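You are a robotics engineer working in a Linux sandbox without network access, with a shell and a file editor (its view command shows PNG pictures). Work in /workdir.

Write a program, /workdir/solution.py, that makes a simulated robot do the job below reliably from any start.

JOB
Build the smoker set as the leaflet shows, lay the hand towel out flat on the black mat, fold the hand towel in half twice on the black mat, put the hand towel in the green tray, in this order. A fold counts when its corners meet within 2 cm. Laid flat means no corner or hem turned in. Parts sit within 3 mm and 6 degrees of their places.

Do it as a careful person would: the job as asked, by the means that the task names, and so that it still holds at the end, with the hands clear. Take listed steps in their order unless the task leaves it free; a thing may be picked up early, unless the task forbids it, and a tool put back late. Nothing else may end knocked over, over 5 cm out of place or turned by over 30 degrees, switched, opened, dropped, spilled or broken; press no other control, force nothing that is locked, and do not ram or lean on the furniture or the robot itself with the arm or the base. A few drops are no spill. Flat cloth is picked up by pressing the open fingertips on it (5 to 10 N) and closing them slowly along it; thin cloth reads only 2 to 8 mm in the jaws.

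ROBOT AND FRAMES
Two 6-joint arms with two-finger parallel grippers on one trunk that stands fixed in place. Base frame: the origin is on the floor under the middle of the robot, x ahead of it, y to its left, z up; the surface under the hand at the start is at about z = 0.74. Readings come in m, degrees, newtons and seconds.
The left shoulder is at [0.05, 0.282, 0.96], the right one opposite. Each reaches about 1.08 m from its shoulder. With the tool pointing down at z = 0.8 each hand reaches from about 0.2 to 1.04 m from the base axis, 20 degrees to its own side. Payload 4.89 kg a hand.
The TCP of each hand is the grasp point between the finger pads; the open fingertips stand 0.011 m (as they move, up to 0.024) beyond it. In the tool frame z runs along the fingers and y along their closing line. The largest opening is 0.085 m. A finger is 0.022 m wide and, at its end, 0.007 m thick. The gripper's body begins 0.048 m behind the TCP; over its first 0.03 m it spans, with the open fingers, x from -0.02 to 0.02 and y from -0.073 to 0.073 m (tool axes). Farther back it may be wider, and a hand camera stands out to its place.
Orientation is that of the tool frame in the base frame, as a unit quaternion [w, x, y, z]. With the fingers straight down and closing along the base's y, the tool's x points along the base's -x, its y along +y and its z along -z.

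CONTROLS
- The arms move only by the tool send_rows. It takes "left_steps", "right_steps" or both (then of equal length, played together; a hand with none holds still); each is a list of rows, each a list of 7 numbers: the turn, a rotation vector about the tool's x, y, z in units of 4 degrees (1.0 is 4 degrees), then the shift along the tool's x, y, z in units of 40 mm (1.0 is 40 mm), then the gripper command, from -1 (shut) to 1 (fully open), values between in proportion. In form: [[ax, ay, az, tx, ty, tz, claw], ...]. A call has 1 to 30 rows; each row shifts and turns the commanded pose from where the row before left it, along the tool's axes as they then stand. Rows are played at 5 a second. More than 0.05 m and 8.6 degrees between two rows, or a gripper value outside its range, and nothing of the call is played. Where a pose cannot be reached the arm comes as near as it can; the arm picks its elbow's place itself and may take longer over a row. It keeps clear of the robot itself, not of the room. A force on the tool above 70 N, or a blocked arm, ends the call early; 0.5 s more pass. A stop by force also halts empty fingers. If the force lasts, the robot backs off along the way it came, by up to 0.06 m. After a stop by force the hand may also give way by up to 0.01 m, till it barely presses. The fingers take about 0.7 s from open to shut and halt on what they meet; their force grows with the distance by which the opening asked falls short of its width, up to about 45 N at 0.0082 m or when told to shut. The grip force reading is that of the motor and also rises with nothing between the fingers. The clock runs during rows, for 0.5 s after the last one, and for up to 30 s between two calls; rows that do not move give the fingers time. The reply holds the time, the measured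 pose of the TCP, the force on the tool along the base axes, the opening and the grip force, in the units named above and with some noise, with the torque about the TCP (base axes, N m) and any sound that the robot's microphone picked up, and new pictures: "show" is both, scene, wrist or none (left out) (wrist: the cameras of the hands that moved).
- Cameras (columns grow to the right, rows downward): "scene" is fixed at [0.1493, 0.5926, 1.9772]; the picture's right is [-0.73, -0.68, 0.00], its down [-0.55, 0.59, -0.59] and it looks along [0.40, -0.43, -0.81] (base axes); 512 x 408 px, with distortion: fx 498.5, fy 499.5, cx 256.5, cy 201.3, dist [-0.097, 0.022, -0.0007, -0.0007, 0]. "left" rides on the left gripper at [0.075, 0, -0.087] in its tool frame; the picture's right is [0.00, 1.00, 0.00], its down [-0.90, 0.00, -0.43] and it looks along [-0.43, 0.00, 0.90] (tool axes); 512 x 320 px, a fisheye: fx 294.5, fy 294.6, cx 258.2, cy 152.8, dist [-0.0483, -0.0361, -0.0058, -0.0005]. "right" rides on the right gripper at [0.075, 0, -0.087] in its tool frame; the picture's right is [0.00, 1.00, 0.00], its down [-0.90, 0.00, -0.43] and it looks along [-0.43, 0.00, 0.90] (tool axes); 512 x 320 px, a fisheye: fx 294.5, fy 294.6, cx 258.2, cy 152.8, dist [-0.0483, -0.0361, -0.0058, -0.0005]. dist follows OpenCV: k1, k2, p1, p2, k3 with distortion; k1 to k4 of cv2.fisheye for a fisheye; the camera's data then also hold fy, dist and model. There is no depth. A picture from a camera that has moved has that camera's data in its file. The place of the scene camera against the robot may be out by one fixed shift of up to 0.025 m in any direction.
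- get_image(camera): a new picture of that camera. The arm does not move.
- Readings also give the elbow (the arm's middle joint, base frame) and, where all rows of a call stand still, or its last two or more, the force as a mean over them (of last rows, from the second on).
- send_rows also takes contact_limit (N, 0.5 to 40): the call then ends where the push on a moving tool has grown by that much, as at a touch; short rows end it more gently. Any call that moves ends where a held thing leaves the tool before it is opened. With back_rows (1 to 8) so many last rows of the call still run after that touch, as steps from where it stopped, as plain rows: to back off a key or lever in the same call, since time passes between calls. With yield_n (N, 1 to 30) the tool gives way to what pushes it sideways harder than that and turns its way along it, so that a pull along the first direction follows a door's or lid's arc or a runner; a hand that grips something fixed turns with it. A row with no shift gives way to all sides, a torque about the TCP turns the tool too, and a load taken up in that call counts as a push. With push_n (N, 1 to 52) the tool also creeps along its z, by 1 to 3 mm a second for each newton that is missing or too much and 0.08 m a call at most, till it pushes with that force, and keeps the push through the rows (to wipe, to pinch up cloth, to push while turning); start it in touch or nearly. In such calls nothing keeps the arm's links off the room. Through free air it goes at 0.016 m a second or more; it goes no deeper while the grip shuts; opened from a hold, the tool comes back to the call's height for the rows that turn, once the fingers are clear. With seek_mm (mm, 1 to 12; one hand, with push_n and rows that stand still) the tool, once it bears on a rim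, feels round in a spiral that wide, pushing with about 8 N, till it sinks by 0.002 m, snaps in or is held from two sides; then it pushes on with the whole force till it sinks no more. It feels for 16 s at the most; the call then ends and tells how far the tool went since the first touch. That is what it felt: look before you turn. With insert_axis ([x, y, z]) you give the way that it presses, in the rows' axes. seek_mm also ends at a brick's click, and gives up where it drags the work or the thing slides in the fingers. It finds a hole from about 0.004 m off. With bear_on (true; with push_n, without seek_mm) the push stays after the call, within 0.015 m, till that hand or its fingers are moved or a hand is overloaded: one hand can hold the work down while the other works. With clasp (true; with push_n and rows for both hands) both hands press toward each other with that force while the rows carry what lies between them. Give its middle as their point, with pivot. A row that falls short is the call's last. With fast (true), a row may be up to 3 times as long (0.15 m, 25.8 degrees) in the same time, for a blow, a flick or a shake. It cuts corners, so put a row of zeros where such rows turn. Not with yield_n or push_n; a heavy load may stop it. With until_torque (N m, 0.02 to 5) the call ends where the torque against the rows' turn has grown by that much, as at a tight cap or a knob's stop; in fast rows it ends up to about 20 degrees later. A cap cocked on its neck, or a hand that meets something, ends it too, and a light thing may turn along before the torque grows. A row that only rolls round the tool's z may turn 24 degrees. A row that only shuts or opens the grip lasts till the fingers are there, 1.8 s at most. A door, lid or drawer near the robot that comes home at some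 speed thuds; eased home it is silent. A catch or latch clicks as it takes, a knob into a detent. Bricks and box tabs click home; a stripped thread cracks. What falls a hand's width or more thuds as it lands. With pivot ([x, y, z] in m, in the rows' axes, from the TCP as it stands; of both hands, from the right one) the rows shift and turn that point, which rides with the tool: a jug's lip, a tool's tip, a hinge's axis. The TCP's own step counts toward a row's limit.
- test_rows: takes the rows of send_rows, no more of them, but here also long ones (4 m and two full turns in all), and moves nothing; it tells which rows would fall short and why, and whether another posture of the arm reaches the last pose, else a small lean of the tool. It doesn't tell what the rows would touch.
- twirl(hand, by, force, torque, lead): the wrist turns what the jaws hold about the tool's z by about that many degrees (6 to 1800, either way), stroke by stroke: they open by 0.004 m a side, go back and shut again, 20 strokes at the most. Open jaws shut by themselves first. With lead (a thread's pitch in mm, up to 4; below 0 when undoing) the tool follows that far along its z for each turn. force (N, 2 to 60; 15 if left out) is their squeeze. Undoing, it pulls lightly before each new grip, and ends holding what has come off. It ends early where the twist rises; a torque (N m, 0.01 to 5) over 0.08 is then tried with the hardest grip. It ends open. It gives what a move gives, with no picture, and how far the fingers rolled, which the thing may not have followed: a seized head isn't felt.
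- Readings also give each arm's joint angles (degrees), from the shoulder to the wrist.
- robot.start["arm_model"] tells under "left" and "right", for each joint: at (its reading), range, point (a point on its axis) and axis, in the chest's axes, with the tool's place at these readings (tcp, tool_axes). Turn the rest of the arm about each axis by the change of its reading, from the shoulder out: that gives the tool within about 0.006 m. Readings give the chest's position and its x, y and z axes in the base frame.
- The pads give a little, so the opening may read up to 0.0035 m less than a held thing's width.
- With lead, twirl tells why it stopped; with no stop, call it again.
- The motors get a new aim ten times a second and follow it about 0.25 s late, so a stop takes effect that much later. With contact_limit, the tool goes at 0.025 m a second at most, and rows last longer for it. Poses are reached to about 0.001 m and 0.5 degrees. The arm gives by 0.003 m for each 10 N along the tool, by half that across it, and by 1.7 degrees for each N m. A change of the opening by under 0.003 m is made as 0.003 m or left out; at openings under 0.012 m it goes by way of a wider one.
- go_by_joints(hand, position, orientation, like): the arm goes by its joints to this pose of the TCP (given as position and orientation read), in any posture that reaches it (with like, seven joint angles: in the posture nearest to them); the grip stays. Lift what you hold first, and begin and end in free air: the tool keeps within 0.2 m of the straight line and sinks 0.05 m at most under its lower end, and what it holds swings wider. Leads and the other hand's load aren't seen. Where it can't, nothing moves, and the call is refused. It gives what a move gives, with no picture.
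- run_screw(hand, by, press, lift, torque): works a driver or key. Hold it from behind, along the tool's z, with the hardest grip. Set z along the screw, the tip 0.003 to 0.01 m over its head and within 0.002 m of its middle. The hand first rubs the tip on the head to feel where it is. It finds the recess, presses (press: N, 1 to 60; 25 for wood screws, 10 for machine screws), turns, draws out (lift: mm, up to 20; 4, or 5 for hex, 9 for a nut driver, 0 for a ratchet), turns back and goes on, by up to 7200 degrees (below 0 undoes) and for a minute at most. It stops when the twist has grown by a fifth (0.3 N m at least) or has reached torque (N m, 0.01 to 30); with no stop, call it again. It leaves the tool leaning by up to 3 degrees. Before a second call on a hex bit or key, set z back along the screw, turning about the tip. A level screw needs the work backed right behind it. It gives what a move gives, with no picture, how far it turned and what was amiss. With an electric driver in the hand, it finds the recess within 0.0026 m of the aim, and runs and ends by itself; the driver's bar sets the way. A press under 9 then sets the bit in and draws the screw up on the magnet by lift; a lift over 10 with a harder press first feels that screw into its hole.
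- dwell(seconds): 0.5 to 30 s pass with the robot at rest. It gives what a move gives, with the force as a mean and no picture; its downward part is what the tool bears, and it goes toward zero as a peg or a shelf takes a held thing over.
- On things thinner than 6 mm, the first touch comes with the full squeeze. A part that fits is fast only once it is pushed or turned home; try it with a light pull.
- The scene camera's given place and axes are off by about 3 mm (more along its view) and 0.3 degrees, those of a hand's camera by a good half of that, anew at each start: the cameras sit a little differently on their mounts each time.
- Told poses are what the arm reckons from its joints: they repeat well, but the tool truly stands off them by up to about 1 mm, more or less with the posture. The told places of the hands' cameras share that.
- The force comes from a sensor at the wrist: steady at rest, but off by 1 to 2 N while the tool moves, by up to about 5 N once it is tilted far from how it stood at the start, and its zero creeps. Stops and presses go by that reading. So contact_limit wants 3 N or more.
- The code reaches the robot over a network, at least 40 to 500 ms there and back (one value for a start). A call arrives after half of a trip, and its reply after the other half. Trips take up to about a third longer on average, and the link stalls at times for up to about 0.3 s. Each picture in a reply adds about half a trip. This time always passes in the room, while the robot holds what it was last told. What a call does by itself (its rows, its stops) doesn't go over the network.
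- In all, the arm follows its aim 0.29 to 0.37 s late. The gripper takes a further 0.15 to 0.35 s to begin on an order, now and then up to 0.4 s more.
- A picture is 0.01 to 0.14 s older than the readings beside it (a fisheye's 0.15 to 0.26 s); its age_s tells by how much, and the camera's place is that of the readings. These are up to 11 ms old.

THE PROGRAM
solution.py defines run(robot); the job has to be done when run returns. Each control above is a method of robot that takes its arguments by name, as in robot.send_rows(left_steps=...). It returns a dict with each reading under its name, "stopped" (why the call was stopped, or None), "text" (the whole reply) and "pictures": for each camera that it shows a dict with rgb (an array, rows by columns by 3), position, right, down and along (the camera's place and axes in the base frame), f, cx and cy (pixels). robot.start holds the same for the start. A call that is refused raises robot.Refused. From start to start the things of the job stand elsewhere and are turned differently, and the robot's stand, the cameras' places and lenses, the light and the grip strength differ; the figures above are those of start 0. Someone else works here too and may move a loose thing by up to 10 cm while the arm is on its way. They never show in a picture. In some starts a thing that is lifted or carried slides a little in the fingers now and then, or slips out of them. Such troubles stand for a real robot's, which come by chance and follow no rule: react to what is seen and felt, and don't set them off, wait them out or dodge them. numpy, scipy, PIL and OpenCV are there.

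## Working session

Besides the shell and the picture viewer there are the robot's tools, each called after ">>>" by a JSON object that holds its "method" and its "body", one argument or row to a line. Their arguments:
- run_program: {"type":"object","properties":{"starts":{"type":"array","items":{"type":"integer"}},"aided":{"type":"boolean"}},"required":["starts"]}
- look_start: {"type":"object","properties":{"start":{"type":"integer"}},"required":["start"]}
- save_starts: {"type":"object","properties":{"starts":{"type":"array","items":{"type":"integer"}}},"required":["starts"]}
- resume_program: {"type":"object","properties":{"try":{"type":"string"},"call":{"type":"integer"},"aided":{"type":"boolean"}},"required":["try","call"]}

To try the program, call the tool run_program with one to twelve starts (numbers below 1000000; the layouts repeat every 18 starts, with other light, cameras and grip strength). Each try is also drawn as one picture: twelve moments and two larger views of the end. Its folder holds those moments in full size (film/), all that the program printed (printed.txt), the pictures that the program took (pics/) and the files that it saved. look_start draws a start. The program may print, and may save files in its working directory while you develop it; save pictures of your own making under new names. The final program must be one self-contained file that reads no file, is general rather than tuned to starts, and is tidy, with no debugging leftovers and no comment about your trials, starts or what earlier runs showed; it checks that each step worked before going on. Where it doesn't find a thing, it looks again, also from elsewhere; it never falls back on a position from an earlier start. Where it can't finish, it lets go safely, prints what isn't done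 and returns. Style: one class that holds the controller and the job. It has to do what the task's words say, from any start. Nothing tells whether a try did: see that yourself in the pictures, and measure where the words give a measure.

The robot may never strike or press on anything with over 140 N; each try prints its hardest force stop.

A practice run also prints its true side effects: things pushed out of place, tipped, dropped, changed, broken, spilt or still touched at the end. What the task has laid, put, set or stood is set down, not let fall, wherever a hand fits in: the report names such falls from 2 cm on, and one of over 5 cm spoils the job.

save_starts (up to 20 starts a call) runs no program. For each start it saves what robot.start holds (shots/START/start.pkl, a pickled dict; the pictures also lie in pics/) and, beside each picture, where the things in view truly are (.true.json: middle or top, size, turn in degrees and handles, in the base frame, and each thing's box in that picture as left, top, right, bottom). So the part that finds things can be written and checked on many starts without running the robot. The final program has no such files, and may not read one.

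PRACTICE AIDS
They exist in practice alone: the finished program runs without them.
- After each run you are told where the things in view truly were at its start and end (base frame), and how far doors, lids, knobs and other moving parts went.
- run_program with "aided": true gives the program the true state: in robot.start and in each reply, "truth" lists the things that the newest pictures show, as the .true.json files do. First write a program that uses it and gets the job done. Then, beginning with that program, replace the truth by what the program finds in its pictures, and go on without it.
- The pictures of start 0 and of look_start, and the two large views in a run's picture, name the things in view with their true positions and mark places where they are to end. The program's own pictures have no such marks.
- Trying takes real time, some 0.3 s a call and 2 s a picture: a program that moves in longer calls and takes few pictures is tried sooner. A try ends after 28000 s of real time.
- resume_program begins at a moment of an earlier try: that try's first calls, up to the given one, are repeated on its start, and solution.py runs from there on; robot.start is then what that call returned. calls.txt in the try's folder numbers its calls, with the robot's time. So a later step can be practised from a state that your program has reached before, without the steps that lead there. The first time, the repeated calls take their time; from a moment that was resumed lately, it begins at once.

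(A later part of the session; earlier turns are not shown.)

```bash
cd /workdir; cat src/00_head.py src/10_motion.py
```

```text
"""Builds the smoker set, then spreads the hand towel, folds it twice and puts it in the tray."""
import functools
import itertools

import cv2
import numpy as np
from scipy import ndimage
from scipy.optimize import least_squares
from scipy.spatial.transform import Rotation

HANDS = ("left", "right")
SIDE = {"left": 1, "right": -1}
OTHER = {"left": "right", "right": "left"}
UP = np.array([0.0, 0.0, 1.0])
FINGERS_DOWN = np.diag([-1.0, 1.0, -1.0])
CAMERA_AT = np.array([0.075, 0.0, -0.087])
OPEN = 0.085
FULL_STRETCH = 0.809
FULL_ROLL = 168
TABLE = 0.74

MAT = np.array([0.336, 0.356])
MAT_THICKNESS = 0.002
TRAY = np.array([0.195, 0.195])
TRAY_HEIGHT = 0.02
TRAY_WALL = 0.005
TOWEL = 0.277
STAND_HEIGHT = 0.27
BOARD = np.array([0.236, 0.09])
BOARD_TOP = 0.015
RECESS_SPACING = 0.0811
STONE = 0.024
STONE_DROP = 0.0195
TIN_PLAIN_SIDE = 133

# The parts in the leaflet's order. "rims" and "feet" are circles (radius, height) that show all round, and on the
# camera's side only. The fingertips go down to the height "tips", where the part is "width" across. A part's foot
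# ends at the height "seat" over the foot of the thing that it goes "on". One that isn't round has a "period" of turn.
PARTS = {
    "coaster": dict(radius=0.0295, height=0.016, width=0.059, tips=0.0105, on="board", seat=0.008,
                    rims=((0.0293, 0.016), (0.0267, 0.016)), feet=((0.029, 0.0005),)),
    "glass": dict(radius=0.031, height=0.08, width=0.061, tips=0.055, on="coaster", seat=0.004,
                  rims=((0.0313, 0.08), (0.0285, 0.08)), feet=()),
    "stone": dict(radius=0.017, height=STONE, width=STONE, tips=0.0185, on="glass", seat=0.012, period=90),
    "top": dict(radius=0.036, height=0.038, width=0.045, tips=0.022, on="glass", seat=0.072,
                rims=((0.0134, 0.037), (0.0223, 0.038), (0.036, 0.017)), feet=((0.0365, 0.0085),)),
    "basket": dict(radius=0.0165, height=0.023, width=0.032, tips=0.014, on="top", seat=0.026,
                   rims=((0.0168, 0.023), (0.0145, 0.023)), feet=((0.012, 0.0005),)),
    "lid": dict(radius=0.0225, height=0.034, width=0.044, tips=0.005, on="top", seat=0.038,
                rims=((0.022, 0.018), (0.009, 0.0315)), feet=((0.0225, 0.0005),)),
    "tin": dict(radius=0.022, height=0.047, width=0.043, tips=0.028, on="board", seat=0.008, period=360,
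                rims=((0.0211, 0.047),), feet=((0.0204, 0.0005), (0.021, 0.038))),
    "dish": dict(radius=0.025, height=0.028, width=0.049, tips=0.016, on="board", seat=0.008,
                 rims=((0.0226, 0.0275), (0.0249, 0.027)), feet=((0.0206, 0.0005),)),
}
SEARCH_ORDER = ("board", "glass", "top", "dish", "coaster", "tin", "basket", "lid", "stone")


def unit(vector):
    return np.asarray(vector, float) / (np.linalg.norm(vector, axis=-1, keepdims=True) + 1e-12)


def heading(degrees):
    return np.array([np.cos(np.radians(degrees)), np.sin(np.radians(degrees))])


def bearing(vector):
    return np.degrees(np.arctan2(vector[1], vector[0]))


def wrap(degrees, period=360.0):
    return (degrees + period / 2) % period - period / 2


def at(xy, z):
    """Points with the given plan positions and height."""
    xy = np.asarray(xy, float)[..., :2]
    return np.concatenate([xy, np.broadcast_to(np.asarray(z, float)[..., None], xy.shape[:-1] + (1,))], -1)


def turn(axis, degrees):
    return Rotation.from_rotvec(unit(axis) * np.radians(degrees)).as_matrix()


def axes(yaw):
    """Rows: the plan directions ahead and to the left of a frame turned by yaw."""
    return np.array([heading(yaw), heading(yaw + 90)])


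def downward(yaw=0.0, lean=0.0, toward=0.0):
    """Tool axes with the fingers down, turned by yaw, their tips leaning toward a bearing."""
    return turn(at(heading(toward - 90), 0), lean) @ turn(UP, yaw) @ FINGERS_DOWN


def tip_length(gap):
    """How far the fingertips stand beyond the TCP at an opening."""
    return np.sqrt(0.0575 ** 2 - (gap / 2 - 0.0055) ** 2) - 0.033


def project(picture, points):
    offset = np.asarray(points, float) - picture["position"]
    x, y, z = (offset @ np.asarray(picture[name]) for name in ("right", "down", "along"))
    k = picture["dist"]
    radius = np.hypot(x, y) + 1e-12
    angle = np.minimum(np.arctan2(radius, z), 1.25)
    if picture["model"] == "fisheye":
        a2 = angle ** 2
        scale = angle * (1 + a2 * (k[0] + a2 * (k[1] + a2 * (k[2] + a2 * k[3])))) / radius
    else:
        slope = np.tan(np.minimum(angle, 0.95))
        scale = slope * (1 + slope ** 2 * (k[0] + slope ** 2 * (k[1] + slope ** 2 * k[4]))) / radius
    return np.stack([picture["f"] * x * scale + picture["cx"], picture["fy"] * y * scale + picture["cy"]], -1)


def sample(image, pixels):
    """Image values at pixel positions of any shape; zero outside the image."""
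    flat = np.asarray(pixels, np.float32).reshape(-1, 2)
    count = len(flat)
    table = np.zeros((-(-count // 1024) * 1024, 2), np.float32)
    table[:count] = flat
    values = cv2.remap(image, table.reshape(-1, 1024, 2), None, cv2.INTER_LINEAR)
    return values.reshape((-1,) + image.shape[2:])[:count].reshape(pixels.shape[:-1] + image.shape[2:])


def plan_grid(centre, half, pitch, yaw=0.0):
    """Plan positions of a raster round a centre; its rows run ahead, its columns to the left."""
    ahead, left = (np.arange(-round(h / pitch), round(h / pitch) + 1) * pitch for h in np.broadcast_to(half, 2))
    return np.asarray(centre)[:2] + np.stack(np.meshgrid(ahead, left, indexing="ij"), -1) @ axes(yaw)


def within(points, centre, yaw, size, margin=0.0):
    """Whether plan points lie in a rectangle."""
    local = (np.asarray(points)[..., :2] - centre) @ axes(yaw).T
    return np.all(np.abs(local) <= np.asarray(size) / 2 + margin, -1)


def disc(radius):
    size = 2 * int(round(radius)) + 1
    return cv2.getStructuringElement(cv2.MORPH_ELLIPSE, (size, size))


def rectangle_edges(size, z, count=14, part=0.9):
    """Edge samples along the sides of a level rectangle: each a point, a tangent and the side it shows to."""
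    edges = np.zeros((4, count, 3, 3))
    for side, (axis, sign) in zip(edges, itertools.product((0, 1), (-1, 1))):
        side[:, 0, axis] = sign * size[axis] / 2
        side[:, 0, 1 - axis] = np.linspace(-part, part, count) * size[1 - axis] / 2
        side[:, 0, 2] = z
        side[:, 1, 1 - axis] = 1
    return edges.reshape(-1, 3, 3)


def circle_edges(radius, z, centre=(0.0, 0.0), foot=False, count=36):
    """Edge samples round a level circle; a foot shows only to its outside."""
    radial = heading(np.arange(count) * 360 / count).T
    return np.stack([at(radial * radius + centre, z), at(radial[:, ::-1] * [-1, 1], 0), at(radial * foot, 0)], 1)


def edges_of(name):
    """The edge samples of the board or a part, from the middle of its foot."""
    if name == "board":
        recesses = ((-RECESS_SPACING, 0.02225), (0.0, 0.0305), (RECESS_SPACING, 0.02225))
        return np.concatenate([rectangle_edges(BOARD, BOARD_TOP)]
                              + [circle_edges(radius, BOARD_TOP, (along, 0)) for along, radius in recesses])
    if name == "stone":
        top, foot = (rectangle_edges((STONE - 0.0005,) * 2, z, 9, 0.75) for z in (STONE - 0.0005, 0.0005))
        foot[:, 2, :2] = np.sign(foot[:, 0, :2]) * (1 - foot[:, 1, :2])
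        return np.concatenate([top, foot])
    return np.concatenate([circle_edges(*rim) for rim in PARTS[name]["rims"]]
                          + [circle_edges(*foot, foot=True) for foot in PARTS[name]["feet"]])


def height_of(name):
    return {"tray": TRAY_HEIGHT, "board": BOARD_TOP}.get(name) or PARTS[name]["height"]


def finger_points(gap):
    """Points on the outside of the fingers, in the tool frame."""
    tip = tip_length(gap)
    levels = [(tip, 0.011, gap / 2), (tip, 0.011, gap / 2 + 0.007), (tip - 0.015, 0.011, gap / 2 + 0.009),
              (tip - 0.03, 0.012, gap / 2 + 0.018), (tip - 0.045, 0.016, gap / 2 + 0.031),
              (-0.05, 0.02, gap / 2 + 0.032)]
    return np.array([(sx * x, sy * y, z) for z, x, y in levels for sx in (-1, 0, 1) for sy in (-1, 1)])


def hand_points(gap):
    """Points on the outside of a hand and its camera, in the tool frame."""
    knuckles = list(itertools.product((-0.02, 0.02), (-0.073, -0.035, 0, 0.035, 0.073), (-0.05, -0.08)))
    body = [circle_edges(radius, z, count=24)[:, 0] for radius, z in ((0.054, -0.08), (0.054, -0.14), (0.054, -0.2), (0.06, -0.26))]
    camera = CAMERA_AT + list(itertools.product((-0.022, 0.022), (-0.022, 0, 0.022), (-0.022, 0.022)))
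    return np.concatenate([finger_points(gap), knuckles, *body, camera])


class Job:
    """Controls the two arms and does the whole job."""

    def __init__(self, robot):
        self.robot = robot
        self.state = robot.start
        self.gap = {hand: OPEN for hand in HANDS}
        self.mount = {hand: np.zeros(3) for hand in HANDS}
        self.wood_tint = {}
        self.table = TABLE
        self.mat = self.mat_yaw = None
        self.table_near = self.table_left = None
        self.places = {}
        self.seated = []
        self.load = np.zeros((0, 3))
        self.stands = None
        self.random = np.random.default_rng(0)

    # ------------------------------------------------------------------ moving

    def pose(self, hand):
        w, x, y, z = self.state[hand + "_orientation"]
        return np.array(self.state[hand + "_position"]), Rotation.from_quat([x, y, z, w]).as_matrix()

    def opening(self, hand):
        return self.state[hand + "_finger_gap"]

    @staticmethod
    def shoulder(hand):
        return np.array([0.06, 0.42 * SIDE[hand], 0.96])

    def posture(self, hand, position, frame):
        """For a pose of the tool, how far upper arm and forearm must stretch, and the last joint's angle."""
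        wrist = position - 0.242 * frame[:, 2] - self.shoulder(hand)
        swing = bearing(wrist) + SIDE[hand] * np.degrees(np.arcsin(min(1, 0.133 / np.hypot(*wrist[:2]))))
        across = at(heading(swing + 90), 0)
        wrist = wrist - 0.1 * unit(np.cross(frame[:, 2], across))
        return np.linalg.norm(wrist - across * (wrist @ across)), bearing((across @ frame[:, 1], -across @ frame[:, 0]))

    def reaches(self, hand, position, frame, *_):
        """Whether the arm gets to a pose with some bend left in its elbow and some turn in its wrist."""
        stretch, roll = self.posture(hand, position, frame)
        return stretch < FULL_STRETCH and abs(roll) < FULL_ROLL

    def within_reach(self, hand, point, frame, beyond=0.0):
        """The pose with a point so far along the fingers, leaned outward and rolled back as little as the arm needs."""
        outward = at(heading(bearing(point - self.shoulder(hand)) - 90), 0)
        for lean in range(0, 62, 2):
            leaned = turn(outward, lean) @ frame
            position = point - beyond * leaned[:, 2]
            stretch, roll = self.posture(hand, position, leaned)
            if stretch < FULL_STRETCH:
                break
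        return position, leaned @ turn(UP, roll - np.clip(roll, -FULL_ROLL, FULL_ROLL))

    def turning(self, hand, start, goal):
        """The tilt and the roll from one pose to another; the roll goes the way round that the wrist's range allows."""
        relative = start[1].T @ goal[1]
        tilt = Rotation.align_vectors([relative[:, 2]], [UP])[0]
        roll = bearing(tilt.inv().apply(relative[:, 0]))
        expected = self.posture(hand, *start[:2])[1] - self.posture(hand, *goal[:2])[1]
        return tilt.as_rotvec(), expected + wrap(roll - expected)

    def waypoints(self, legs, step, starts=None):
        """One (position, axes, gap) a row for each hand that the legs name."""
        hands = [hand for hand in HANDS if any(hand in leg for leg in legs)]
        now = {hand: (*(starts[hand] if starts else self.pose(hand)), self.gap[hand]) for hand in hands}
        ways = {hand: [] for hand in hands}
        for leg in legs:
            goal, turns, count = {}, {}, leg.get("rows", 1)
            for hand, old in now.items():
                asked = (*leg.get(hand, ()), None, None, None)
                goal[hand] = tuple(o if a is None else a for o, a in zip(old, asked))
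                tilt, roll = turns[hand] = self.turning(hand, old, goal[hand])
                count = max(count, np.linalg.norm(goal[hand][0] - old[0]) / leg.get("step", step),
                            np.hypot(np.degrees(np.linalg.norm(tilt)), roll) / 8)
            count = int(np.ceil(count - 1e-6))
            for hand, old in now.items():
                tilt, roll = turns[hand]
                for part in np.arange(1, count + 1) / count:
                    ways[hand].append((old[0] + (goal[hand][0] - old[0]) * part,
                                       old[1] @ Rotation.from_rotvec(tilt * part).as_matrix() @ turn(UP, roll * part),
                                       old[2] + (goal[hand][2] - old[2]) * part))
            now = goal
        return ways

    @staticmethod
    def rows(start, way):
        rows = []
        for (position, frame, *_), (ahead, turned, gap) in zip([start] + way, way):
            spin = np.degrees(Rotation.from_matrix(frame.T @ turned).as_rotvec()) / 4
            shift = frame.T @ (ahead - position) / 0.04
            rows.append([float(v) for v in (*spin, *shift, np.clip(2 * gap / OPEN - 1, -1, 1))])
        return rows

    def move(self, *legs, step=0.04, **options):
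        """Plays legs, each {hand: (position, axes, gap)} with None for 'as it is'. True if the hands got there."""
        ways = self.waypoints(legs, step)
        rows = {hand: self.rows(self.pose(hand), way) for hand, way in ways.items()}
        count = len(next(iter(ways.values())))
        for first in range(0, count, 30):
            steps = {hand + "_steps": rows[hand][first:first + 30] for hand in ways}
            self.state = self.robot.send_rows(**steps, **options)
            aims = {hand: way[:first + 30][-1] for hand, way in ways.items()}
            self.gap.update({hand: aim[2] for hand, aim in aims.items()})
            if self.state["stopped"] or any(np.linalg.norm(aim[0] - self.pose(hand)[0]) > 0.025 for hand, aim in aims.items()):
                return False
        return True

    def travel(self, goals, height=0.24, step=0.04, rests=1):
        """Takes hands to {hand: (position, axes, gap)}: up, across at the least clear level over a height, and down."""
        for level in self.table + np.arange(height, 0.38, 0.015):
            rise, cross = {}, {}
            for hand, (position, frame, *gap) in goals.items():
                start, held = self.pose(hand)
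                rise[hand] = self.within_reach(hand, at(start, max(start[2], level)), held)
                cross[hand] = (*self.within_reach(hand, at(position, max(position[2], level)), frame), *gap)
            ways = self.waypoints([cross], 0.02, rise).values()
            if all(self.hand_clearance(*pose) > 0.012 for way in ways for pose in way):
                break
        return self.move(rise, cross, goals, {"rows": rests}, step=step)

    @staticmethod
    def yaw_of(frame):
        """The turn of a downward tool about the vertical."""
        upright = Rotation.align_vectors([-UP], [frame[:, 2]])[0].as_matrix() @ frame
        return bearing(-upright[:, 0])

    def rest(self, *hands):
        """Parks hands high at their own sides, out of the other's way."""
        goals = {hand: (np.array([0.5, SIDE[hand] * max(0.42, SIDE[hand] * self.mat[1] + 0.4), self.table + 0.3]),
                        downward(), OPEN) for hand in hands}
        goals = {hand: goal for hand, goal in goals.items() if np.linalg.norm(goal[0] - self.pose(hand)[0]) > 0.02}
        if goals:
            self.travel(goals)
```

```bash
cd /workdir; cat src/20_vision.py
```

```text
    # ------------------------------------------------------------------ seeing

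    def develop(self, camera, raw):
        """Adds to a picture what the finders need: colours, gradients and the pixels clear of the fingers."""
        picture = {**raw, **{k: np.array(raw[k], float) for k in ("position", "right", "down", "along")}}
        picture["camera"] = camera
        colour = cv2.GaussianBlur(np.asarray(raw["rgb"]).astype(np.float32), (0, 0), 0.7)
        clear = np.zeros(colour.shape[:2], np.uint8)
        clear[3:-3, 3:-3] = 1
        if camera in HANDS:
            position, frame = picture["tool"] = self.pose(camera)
            picture["position"] += frame @ self.mount[camera]
            gap = self.opening(camera)
            inside = [(0.011, gap / 2, tip_length(gap) - 0.038), (0.02, 0.3 * gap + 0.003, -0.055)]
            finger = np.concatenate([finger_points(gap)[1::2], inside])
            for side in (-1, 1):
                pixels = project(picture, position + finger * [1, side, 1] @ frame.T)
                cv2.fillConvexPoly(clear, cv2.convexHull(pixels.astype(np.int32)), 0)
            clear = cv2.erode(clear, disc(4))
            clear[3:7, 7:-7] = clear[7, 7:-7]
        picture["colour"] = colour
        picture["clear"] = clear.astype(np.float32)
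        level = np.log(colour + 12)
        picture["slopes"] = [cv2.Sobel(level, cv2.CV_32F, dx, 1 - dx, scale=1 / 8) for dx in (1, 0)]
        return picture

    def snap(self, camera):
        return self.develop(camera, self.robot.get_image(camera=camera)["pictures"][camera])

    def view_pose(self, hand, target, distance, yaw=0.0, slant=16.5):
        """A pose from which the hand's camera sees a point, its sight slanted that far from the fingers' way."""
        sight = turn([0, 1, 0], -slant) @ UP
        outward = at(heading(bearing(target - self.shoulder(hand)) - 90), 0)
        for lean in range(0, 62, 2):
            frame = turn(outward, lean) @ downward(yaw)
            position = target - frame @ (sight * distance + CAMERA_AT)
            if self.posture(hand, position, frame)[0] < FULL_STRETCH:
                break
        return position, frame, OPEN

    def look(self, views, height=0.24):
        """Takes hands to their viewing poses and returns their pictures."""
        self.travel(views, height, rests=2)
        return [self.snap(hand) for hand in views]

    @staticmethod
    def rectify(picture, grid, z):
        """The colours of a level raster as a picture shows them, and where it shows them."""
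        pixels = project(picture, at(grid, z))
        return sample(picture["colour"], pixels), sample(picture["clear"], pixels) > 0.99

    @staticmethod
    def tints(colour):
        """Brightness, red against blue, and green against both, as logarithms."""
        red, green, blue = np.moveaxis(np.log(colour + 4), -1, 0)
        return green, red - blue, 2 * green - red - blue

    @staticmethod
    def edge_strength(picture, edges):
        """For edge samples, how well an edge of the picture runs along each, and whether it is in view."""
        points, tangents, sides = np.moveaxis(edges, -2, 0)
        pixels = project(picture, points)
        along = unit(project(picture, points + 0.001 * tangents) - pixels)
        dx, dy = (sample(slope, pixels) for slope in picture["slopes"])
        across = np.linalg.norm(dx * along[..., 1:] - dy * along[..., :1], axis=-1)
        astray = np.linalg.norm(dx * along[..., :1] + dy * along[..., 1:], axis=-1)
        sight = unit(picture["position"] - points)
        seen = (sample(picture["clear"], pixels) > 0.99) & ((sight * sides).sum(-1) >= 0.12 * sides.any(-1))
        return (across - astray) / (across + astray + 0.08) * seen, seen

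    def edge_score(self, pictures, edges, places, frames):
        """How well edge samples fit the pictures when they are put at each place with each set of axes."""
        placed = edges @ np.swapaxes(frames, -1, -2)[..., None, :, :] + places[..., None, None, :] * [[1], [0], [0]]
        results = [self.edge_strength(picture, placed) for picture in pictures]
        seen = sum(result[1].sum(-1) for result in results)
        return sum(result[0].sum(-1) for result in results) / np.maximum(seen, 0.5 * len(edges))

    def outline_score(self, pictures, edges, poses):
        """The edge score of a level thing at each (x, y, z, yaw)."""
        frames = Rotation.from_rotvec(np.radians(poses[:, 3:]) * UP).as_matrix()
        return self.edge_score(pictures, edges, poses[:, :3], frames)

    def fit_outline(self, pictures, edges, pose, steps, rounds=3, span=3):
        return self.climb(lambda poses: self.outline_score(pictures, edges, poses), pose, steps, rounds, span)

    @staticmethod
    def edge_field(pictures, grid, z):
        """The edges that the pictures agree on in a level raster, as complex numbers of twice their direction."""
        field, weight = 0, 0
        for picture in pictures:
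            pixels = project(picture, at(grid, z))
            ahead, left = np.gradient(np.log(sample(picture["colour"], pixels) + 12), axis=(0, 1))
            doubled = ((ahead + 1j * left) ** 2).sum(-1)
            size = np.sqrt(np.abs(doubled)) + 1e-6
            seen = cv2.erode(sample(picture["clear"], pixels), disc(1)) > 0.99
            field, weight = field + seen * doubled / size / (size + 0.08), weight + seen
        return field / np.maximum(weight, 1.5)

    def likely_poses(self, fields, grid, edges, yaws, count):
        """The (x, y, z, yaw) at which a level outline best matches edge fields, given by height."""
        pitch = np.linalg.norm(grid[1, 0] - grid[0, 0])
        edges = edges[~edges[:, 2].any(-1)]
        reach = int(np.linalg.norm(edges[:, 0, :2], axis=1).max() / pitch) + 2
        matches = np.zeros((len(yaws),) + grid.shape[:2], np.float32)
        for match, yaw in zip(matches, yaws):
            for z in np.unique(edges[:, 0, 2]):
                level = edges[edges[:, 0, 2] == z][:, :2, :2] @ axes(yaw)
                cells = tuple((level[:, 0] / pitch).round().astype(int).T + reach)
                kernel = np.zeros((2 * reach + 1,) * 2, complex)
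                np.add.at(kernel, cells, -(level[:, 1] @ [1, 1j]) ** 2)
                for part in (np.real, np.imag):
                    match += cv2.filter2D(part(fields(z)).astype(np.float32), -1, part(kernel).astype(np.float32),
                                          borderType=cv2.BORDER_CONSTANT)
        best = matches.max(0)
        peaks = np.argwhere(best == ndimage.maximum_filter(best, 9))
        peaks = peaks[np.argsort(-best[tuple(peaks.T)])[:count]]
        return [np.array([*grid[a, b], self.table, yaws[matches[:, a, b].argmax()]]) for a, b in peaks]

    @staticmethod
    def climb(score, start, steps, rounds, span=3):
        """Maximises a score on ever finer rasters round a start. Returns the place and its score."""
        best = np.array(start, float)
        offsets = np.array(list(itertools.product(*[range(-span, span + 1) if s else [0] for s in steps])))
        for count in range(rounds):
            tried = best + offsets * np.asarray(steps) / 2 ** count
            values = score(tried)
            best = tried[np.argmax(values)]
        return best, values.max()

    def on_mat(self, ahead, left):
        return self.mat + np.array([ahead, left]) @ axes(self.mat_yaw)

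    def in_mat_frame(self, points):
        return (np.asarray(points)[..., :2] - self.mat) @ axes(self.mat_yaw).T

    def find_mat(self, pictures):
        """Finds the dark mat on the lighter table. Returns its (x, y, z, yaw), or None."""
        grid = plan_grid([0.75, 0.1], (0.55, 1.1), 0.01)
        darkness, weight = np.zeros((2,) + grid.shape[:2], np.float32)
        for picture in pictures:
            colour, seen = self.rectify(picture, grid, self.table)
            light = self.tints(colour)[0]
            if seen.sum() > 200:
                trust = 1.0 if picture["camera"] in HANDS else 0.4
                darkness += trust * seen * np.clip((np.percentile(light[seen], 75) - light - 0.5) * 4, -1, 1)
                weight += trust * seen
        darkness /= np.maximum(weight, 1)
        patch = plan_grid([0, 0], 0.3, 0.01)
        found = []
        for yaw in range(-40, 41, 5):
            inside = within(patch, 0, yaw, MAT, -0.005)
            border = within(patch, 0, yaw, MAT, 0.03) & ~within(patch, 0, yaw, MAT, 0.005)
            kernel = (inside / inside.sum() - border / border.sum()).astype(np.float32)
            match = cv2.filter2D(darkness, -1, kernel, borderType=cv2.BORDER_CONSTANT)
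            found.append((match.max(), *grid[np.unravel_index(match.argmax(), match.shape)], yaw))
        match, x, y, yaw = max(found)
        if match < 0.7:
            return None
        close = [picture for picture in pictures if picture["camera"] in HANDS]
        edges = rectangle_edges(MAT, MAT_THICKNESS)
        return self.fit_outline(close, edges, (x, y, self.table, yaw), (0.003, 0.003, 0, 1), 3, 5)[0]

    def find_tray(self, pictures):
        """Finds the green tray. Returns its (x, y, z, yaw), or None."""
        grid = plan_grid(self.mat, (0.5, 0.8), 0.005)
        green, weight = np.zeros((2,) + grid.shape[:2], np.float32)
        for picture in pictures:
            colour, seen = self.rectify(picture, grid, self.table + TRAY_HEIGHT / 2)
            green += seen * np.where(self.tints(colour)[2] > 0.55, 1, -1)
            weight += seen
        green /= np.maximum(weight, 1)
        patch = plan_grid([0, 0], 0.17, 0.005)
        found = []
        for yaw in range(-45, 45, 5):
            inside = within(patch, 0, yaw, TRAY)
            border = within(patch, 0, yaw, TRAY, 0.02) & ~inside
            rim = inside & ~within(patch, 0, yaw, TRAY, -0.015)
            kernel = (0.5 * inside / inside.sum() + 0.5 * rim / rim.sum() - border / border.sum()).astype(np.float32)
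            match = cv2.filter2D(green, -1, kernel, borderType=cv2.BORDER_CONSTANT)
            found.append((match.max(), *grid[np.unravel_index(match.argmax(), match.shape)], yaw))
        match, x, y, yaw = max(found)
        if match < 0.6:
            return None
        edges = rectangle_edges(TRAY - 0.002, TRAY_HEIGHT, part=0.8)
        return self.fit_outline(pictures, edges, (x, y, self.table, yaw), (0.002, 0.002, 0, 1), 2)[0]

    def on_table(self, points, margin=0.0):
        local = self.in_mat_frame(points)
        return (local[..., 0] > self.table_near + margin) & (local[..., 1] < self.table_left - margin)

    def find_table_edges(self, pictures):
        """The table's near edge and left end in the mat's frame: where it turns dark beyond the mat."""
        edges = []
        for axis, sign, span, across in ((0, -1, (0.176, 0.4), (-0.17, 0.17)), (1, 1, (0.25, 0.8), (-0.17, 0.3))):
            out = sign * np.arange(*span, 0.002)
            local = np.stack(np.meshgrid(out, np.linspace(*across, 40), indexing="ij"), -1)
            grid = self.mat + (local[..., ::-1] if axis else local) @ axes(self.mat_yaw)
            drops = []
            for picture in pictures:
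                colour, seen = self.rectify(picture, grid, self.table)
                red = np.log(colour[..., 0] + 4)
                drops.append(np.ma.array(red[:-4] - red[4:], mask=~(seen[:-4] & seen[4:])))
            drops = np.ma.concatenate(drops, 1)
            drop = np.ma.median(drops, 1).filled(0) * (drops.count(1) > 10)
            edges.append(out[drop.argmax() + 2] if drop.max() > 0.25 else out[-1])
        self.table_near, self.table_left = edges

    def pale_things(self, pictures, grid, z):
        """Where all pictures that show a point of a level raster see cloth or card, and where any shows it."""
        pale, shown = np.ones(grid.shape[:2], bool), np.zeros(grid.shape[:2], bool)
        top = plan_grid(self.mat, (0.3, 0.7), 0.005, self.mat_yaw)
        top = top[self.on_table(top, 0.005) & ~within(top, self.mat, self.mat_yaw, MAT, 0.005)]
        over_mat = within(grid, self.mat, self.mat_yaw, MAT, -0.005)
        for picture in pictures:
            colour, seen = self.rectify(picture, top, self.table)
            light, warmth, green = self.tints(colour[seen])
            tint = self.wood_tint.get(picture["camera"], 0.5)
            wood = (warmth > tint - 0.2) & (np.abs(green) < 0.25)
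            if wood.sum() > 60:
                level, tint = np.median(light[wood]), np.median(warmth[wood])
                self.wood_tint.setdefault(picture["camera"], tint)
            else:
                level = np.percentile(self.tints(picture["colour"])[0], 90) - 0.35
            colour, seen = self.rectify(picture, grid, z)
            light, warmth, green = self.tints(colour)
            white = (warmth > tint - 0.65) & (warmth < tint - 0.17) & (light > level - 0.45) & (np.abs(green) < 0.3)
            pale &= np.where(over_mat, light > level - 0.2, white) | ~seen
            shown |= seen
        for name in self.places.keys() - {"tray"}:
            pale &= self.beside(grid, name) > 0.006
        return pale & shown, shown

    def find_stands(self, pictures):
        """For each strip of the table, how far ahead the foot of a standing card is (in the mat's frame)."""
        grid = plan_grid(self.on_mat(0.25, -0.2), (0.25, 0.8), 0.004, self.mat_yaw)
        local = self.in_mat_frame(grid)
        pale = self.pale_things(pictures, grid, self.table)[0] & self.on_table(grid, 0.01)
        pale = cv2.morphologyEx(pale.astype(np.uint8), cv2.MORPH_OPEN, disc(1))
        labels, count = ndimage.label(cv2.morphologyEx(pale, cv2.MORPH_CLOSE, disc(3)))
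        feet = np.full(grid.shape[1], 9.0)
        for label in range(1, count + 1):
            card = labels == label
            if card.sum() * 0.004 ** 2 > 0.006 and local[card][:, 0].max() > 0.25:
                feet = np.minimum(feet, np.where(card, local[..., 0], 9.0).min(0))
        feet = ndimage.maximum_filter1d(ndimage.minimum_filter1d(feet, 21), 21)
        self.stands = local[0, :, 1], ndimage.minimum_filter1d(feet, 3)

    def behind_stands(self, points):
        """How far plan points lie beyond the foot of a standing card."""
        local = self.in_mat_frame(points)
        strips, feet = self.stands
        return local[..., 0] - feet[np.clip(np.searchsorted(strips, local[..., 1]), 0, len(feet) - 1)]

    def clearance(self, points, skip=()):
        """The least distance of some points from the standing cards, the tray, the board and the parts."""
        gaps = [np.ones(1)]
        if self.stands is not None:
            height = points[:, 2] - self.table
            gaps.append(np.maximum(0.59 * height - 0.81 * self.behind_stands(points), height - STAND_HEIGHT))
        for name, place in self.places.items():
            if name not in skip:
                aside = self.beside(points, name)
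                if name == "tray":
                    aside = np.maximum(aside, -aside - TRAY_WALL)
                gaps.append(np.maximum(aside, points[:, 2] - place[2] - height_of(name)))
        return min(gap.min() for gap in gaps)

    def beside(self, points, name):
        """How far plan points lie outside the tray, the board or a part."""
        place = self.places[name]
        local = (np.asarray(points)[..., :2] - place[:2]) @ axes(place[3]).T
        if name in PARTS:
            return np.linalg.norm(local, axis=-1) - PARTS[name]["radius"]
        return (np.abs(local) - (TRAY if name == "tray" else BOARD) / 2).max(-1)

    def hand_clearance(self, position, frame, gap, skip=()):
        return self.clearance(position + np.concatenate([hand_points(gap), self.load]) @ frame.T, skip)

    def survey(self):
        """Finds the mat, the table's edges, the standing cards, the tray, the board and the parts."""
        pictures = [self.develop(camera, raw) for camera, raw in self.state["pictures"].items()]
        mat = self.find_mat(pictures)
        for shift in (0.0, 0.25, -0.25):
            if mat is None:
                targets = {hand: at([0.68, shift + 0.25 * SIDE[hand]], self.table) for hand in HANDS}
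                pictures += self.look({hand: self.view_pose(hand, targets[hand], 0.5) for hand in HANDS})
                mat = self.find_mat(pictures)
        if mat is None:
            raise RuntimeError("the black mat was not found")
        self.mat, self.mat_yaw = mat[:2], mat[3]
        pictures = [picture for picture in pictures if picture["camera"] in HANDS]
        stops = (((-0.1, 0.14), (-0.09, -0.27)), ((-0.06, 0.36), (-0.09, -0.5)),
                 ((0.15, 0.34), (0.11, -0.5)), ((0.12, 0.14), (0.11, -0.27)))
        for spots in stops:
            pictures += self.look({hand: self.view_pose(hand, at(self.on_mat(*spot), self.table), distance)
                                   for hand, spot, distance in zip(HANDS, spots, (0.43, 0.38))})
        self.find_table_edges(pictures)
        left, right = ([picture for picture in pictures if picture["camera"] == hand] for hand in HANDS)
        self.find_things(right, ["board"])
        self.find_stands(pictures)
        self.find_things(right, PARTS)
        tray = self.find_tray(left)
        if tray is not None:
            self.places["tray"] = tray
```

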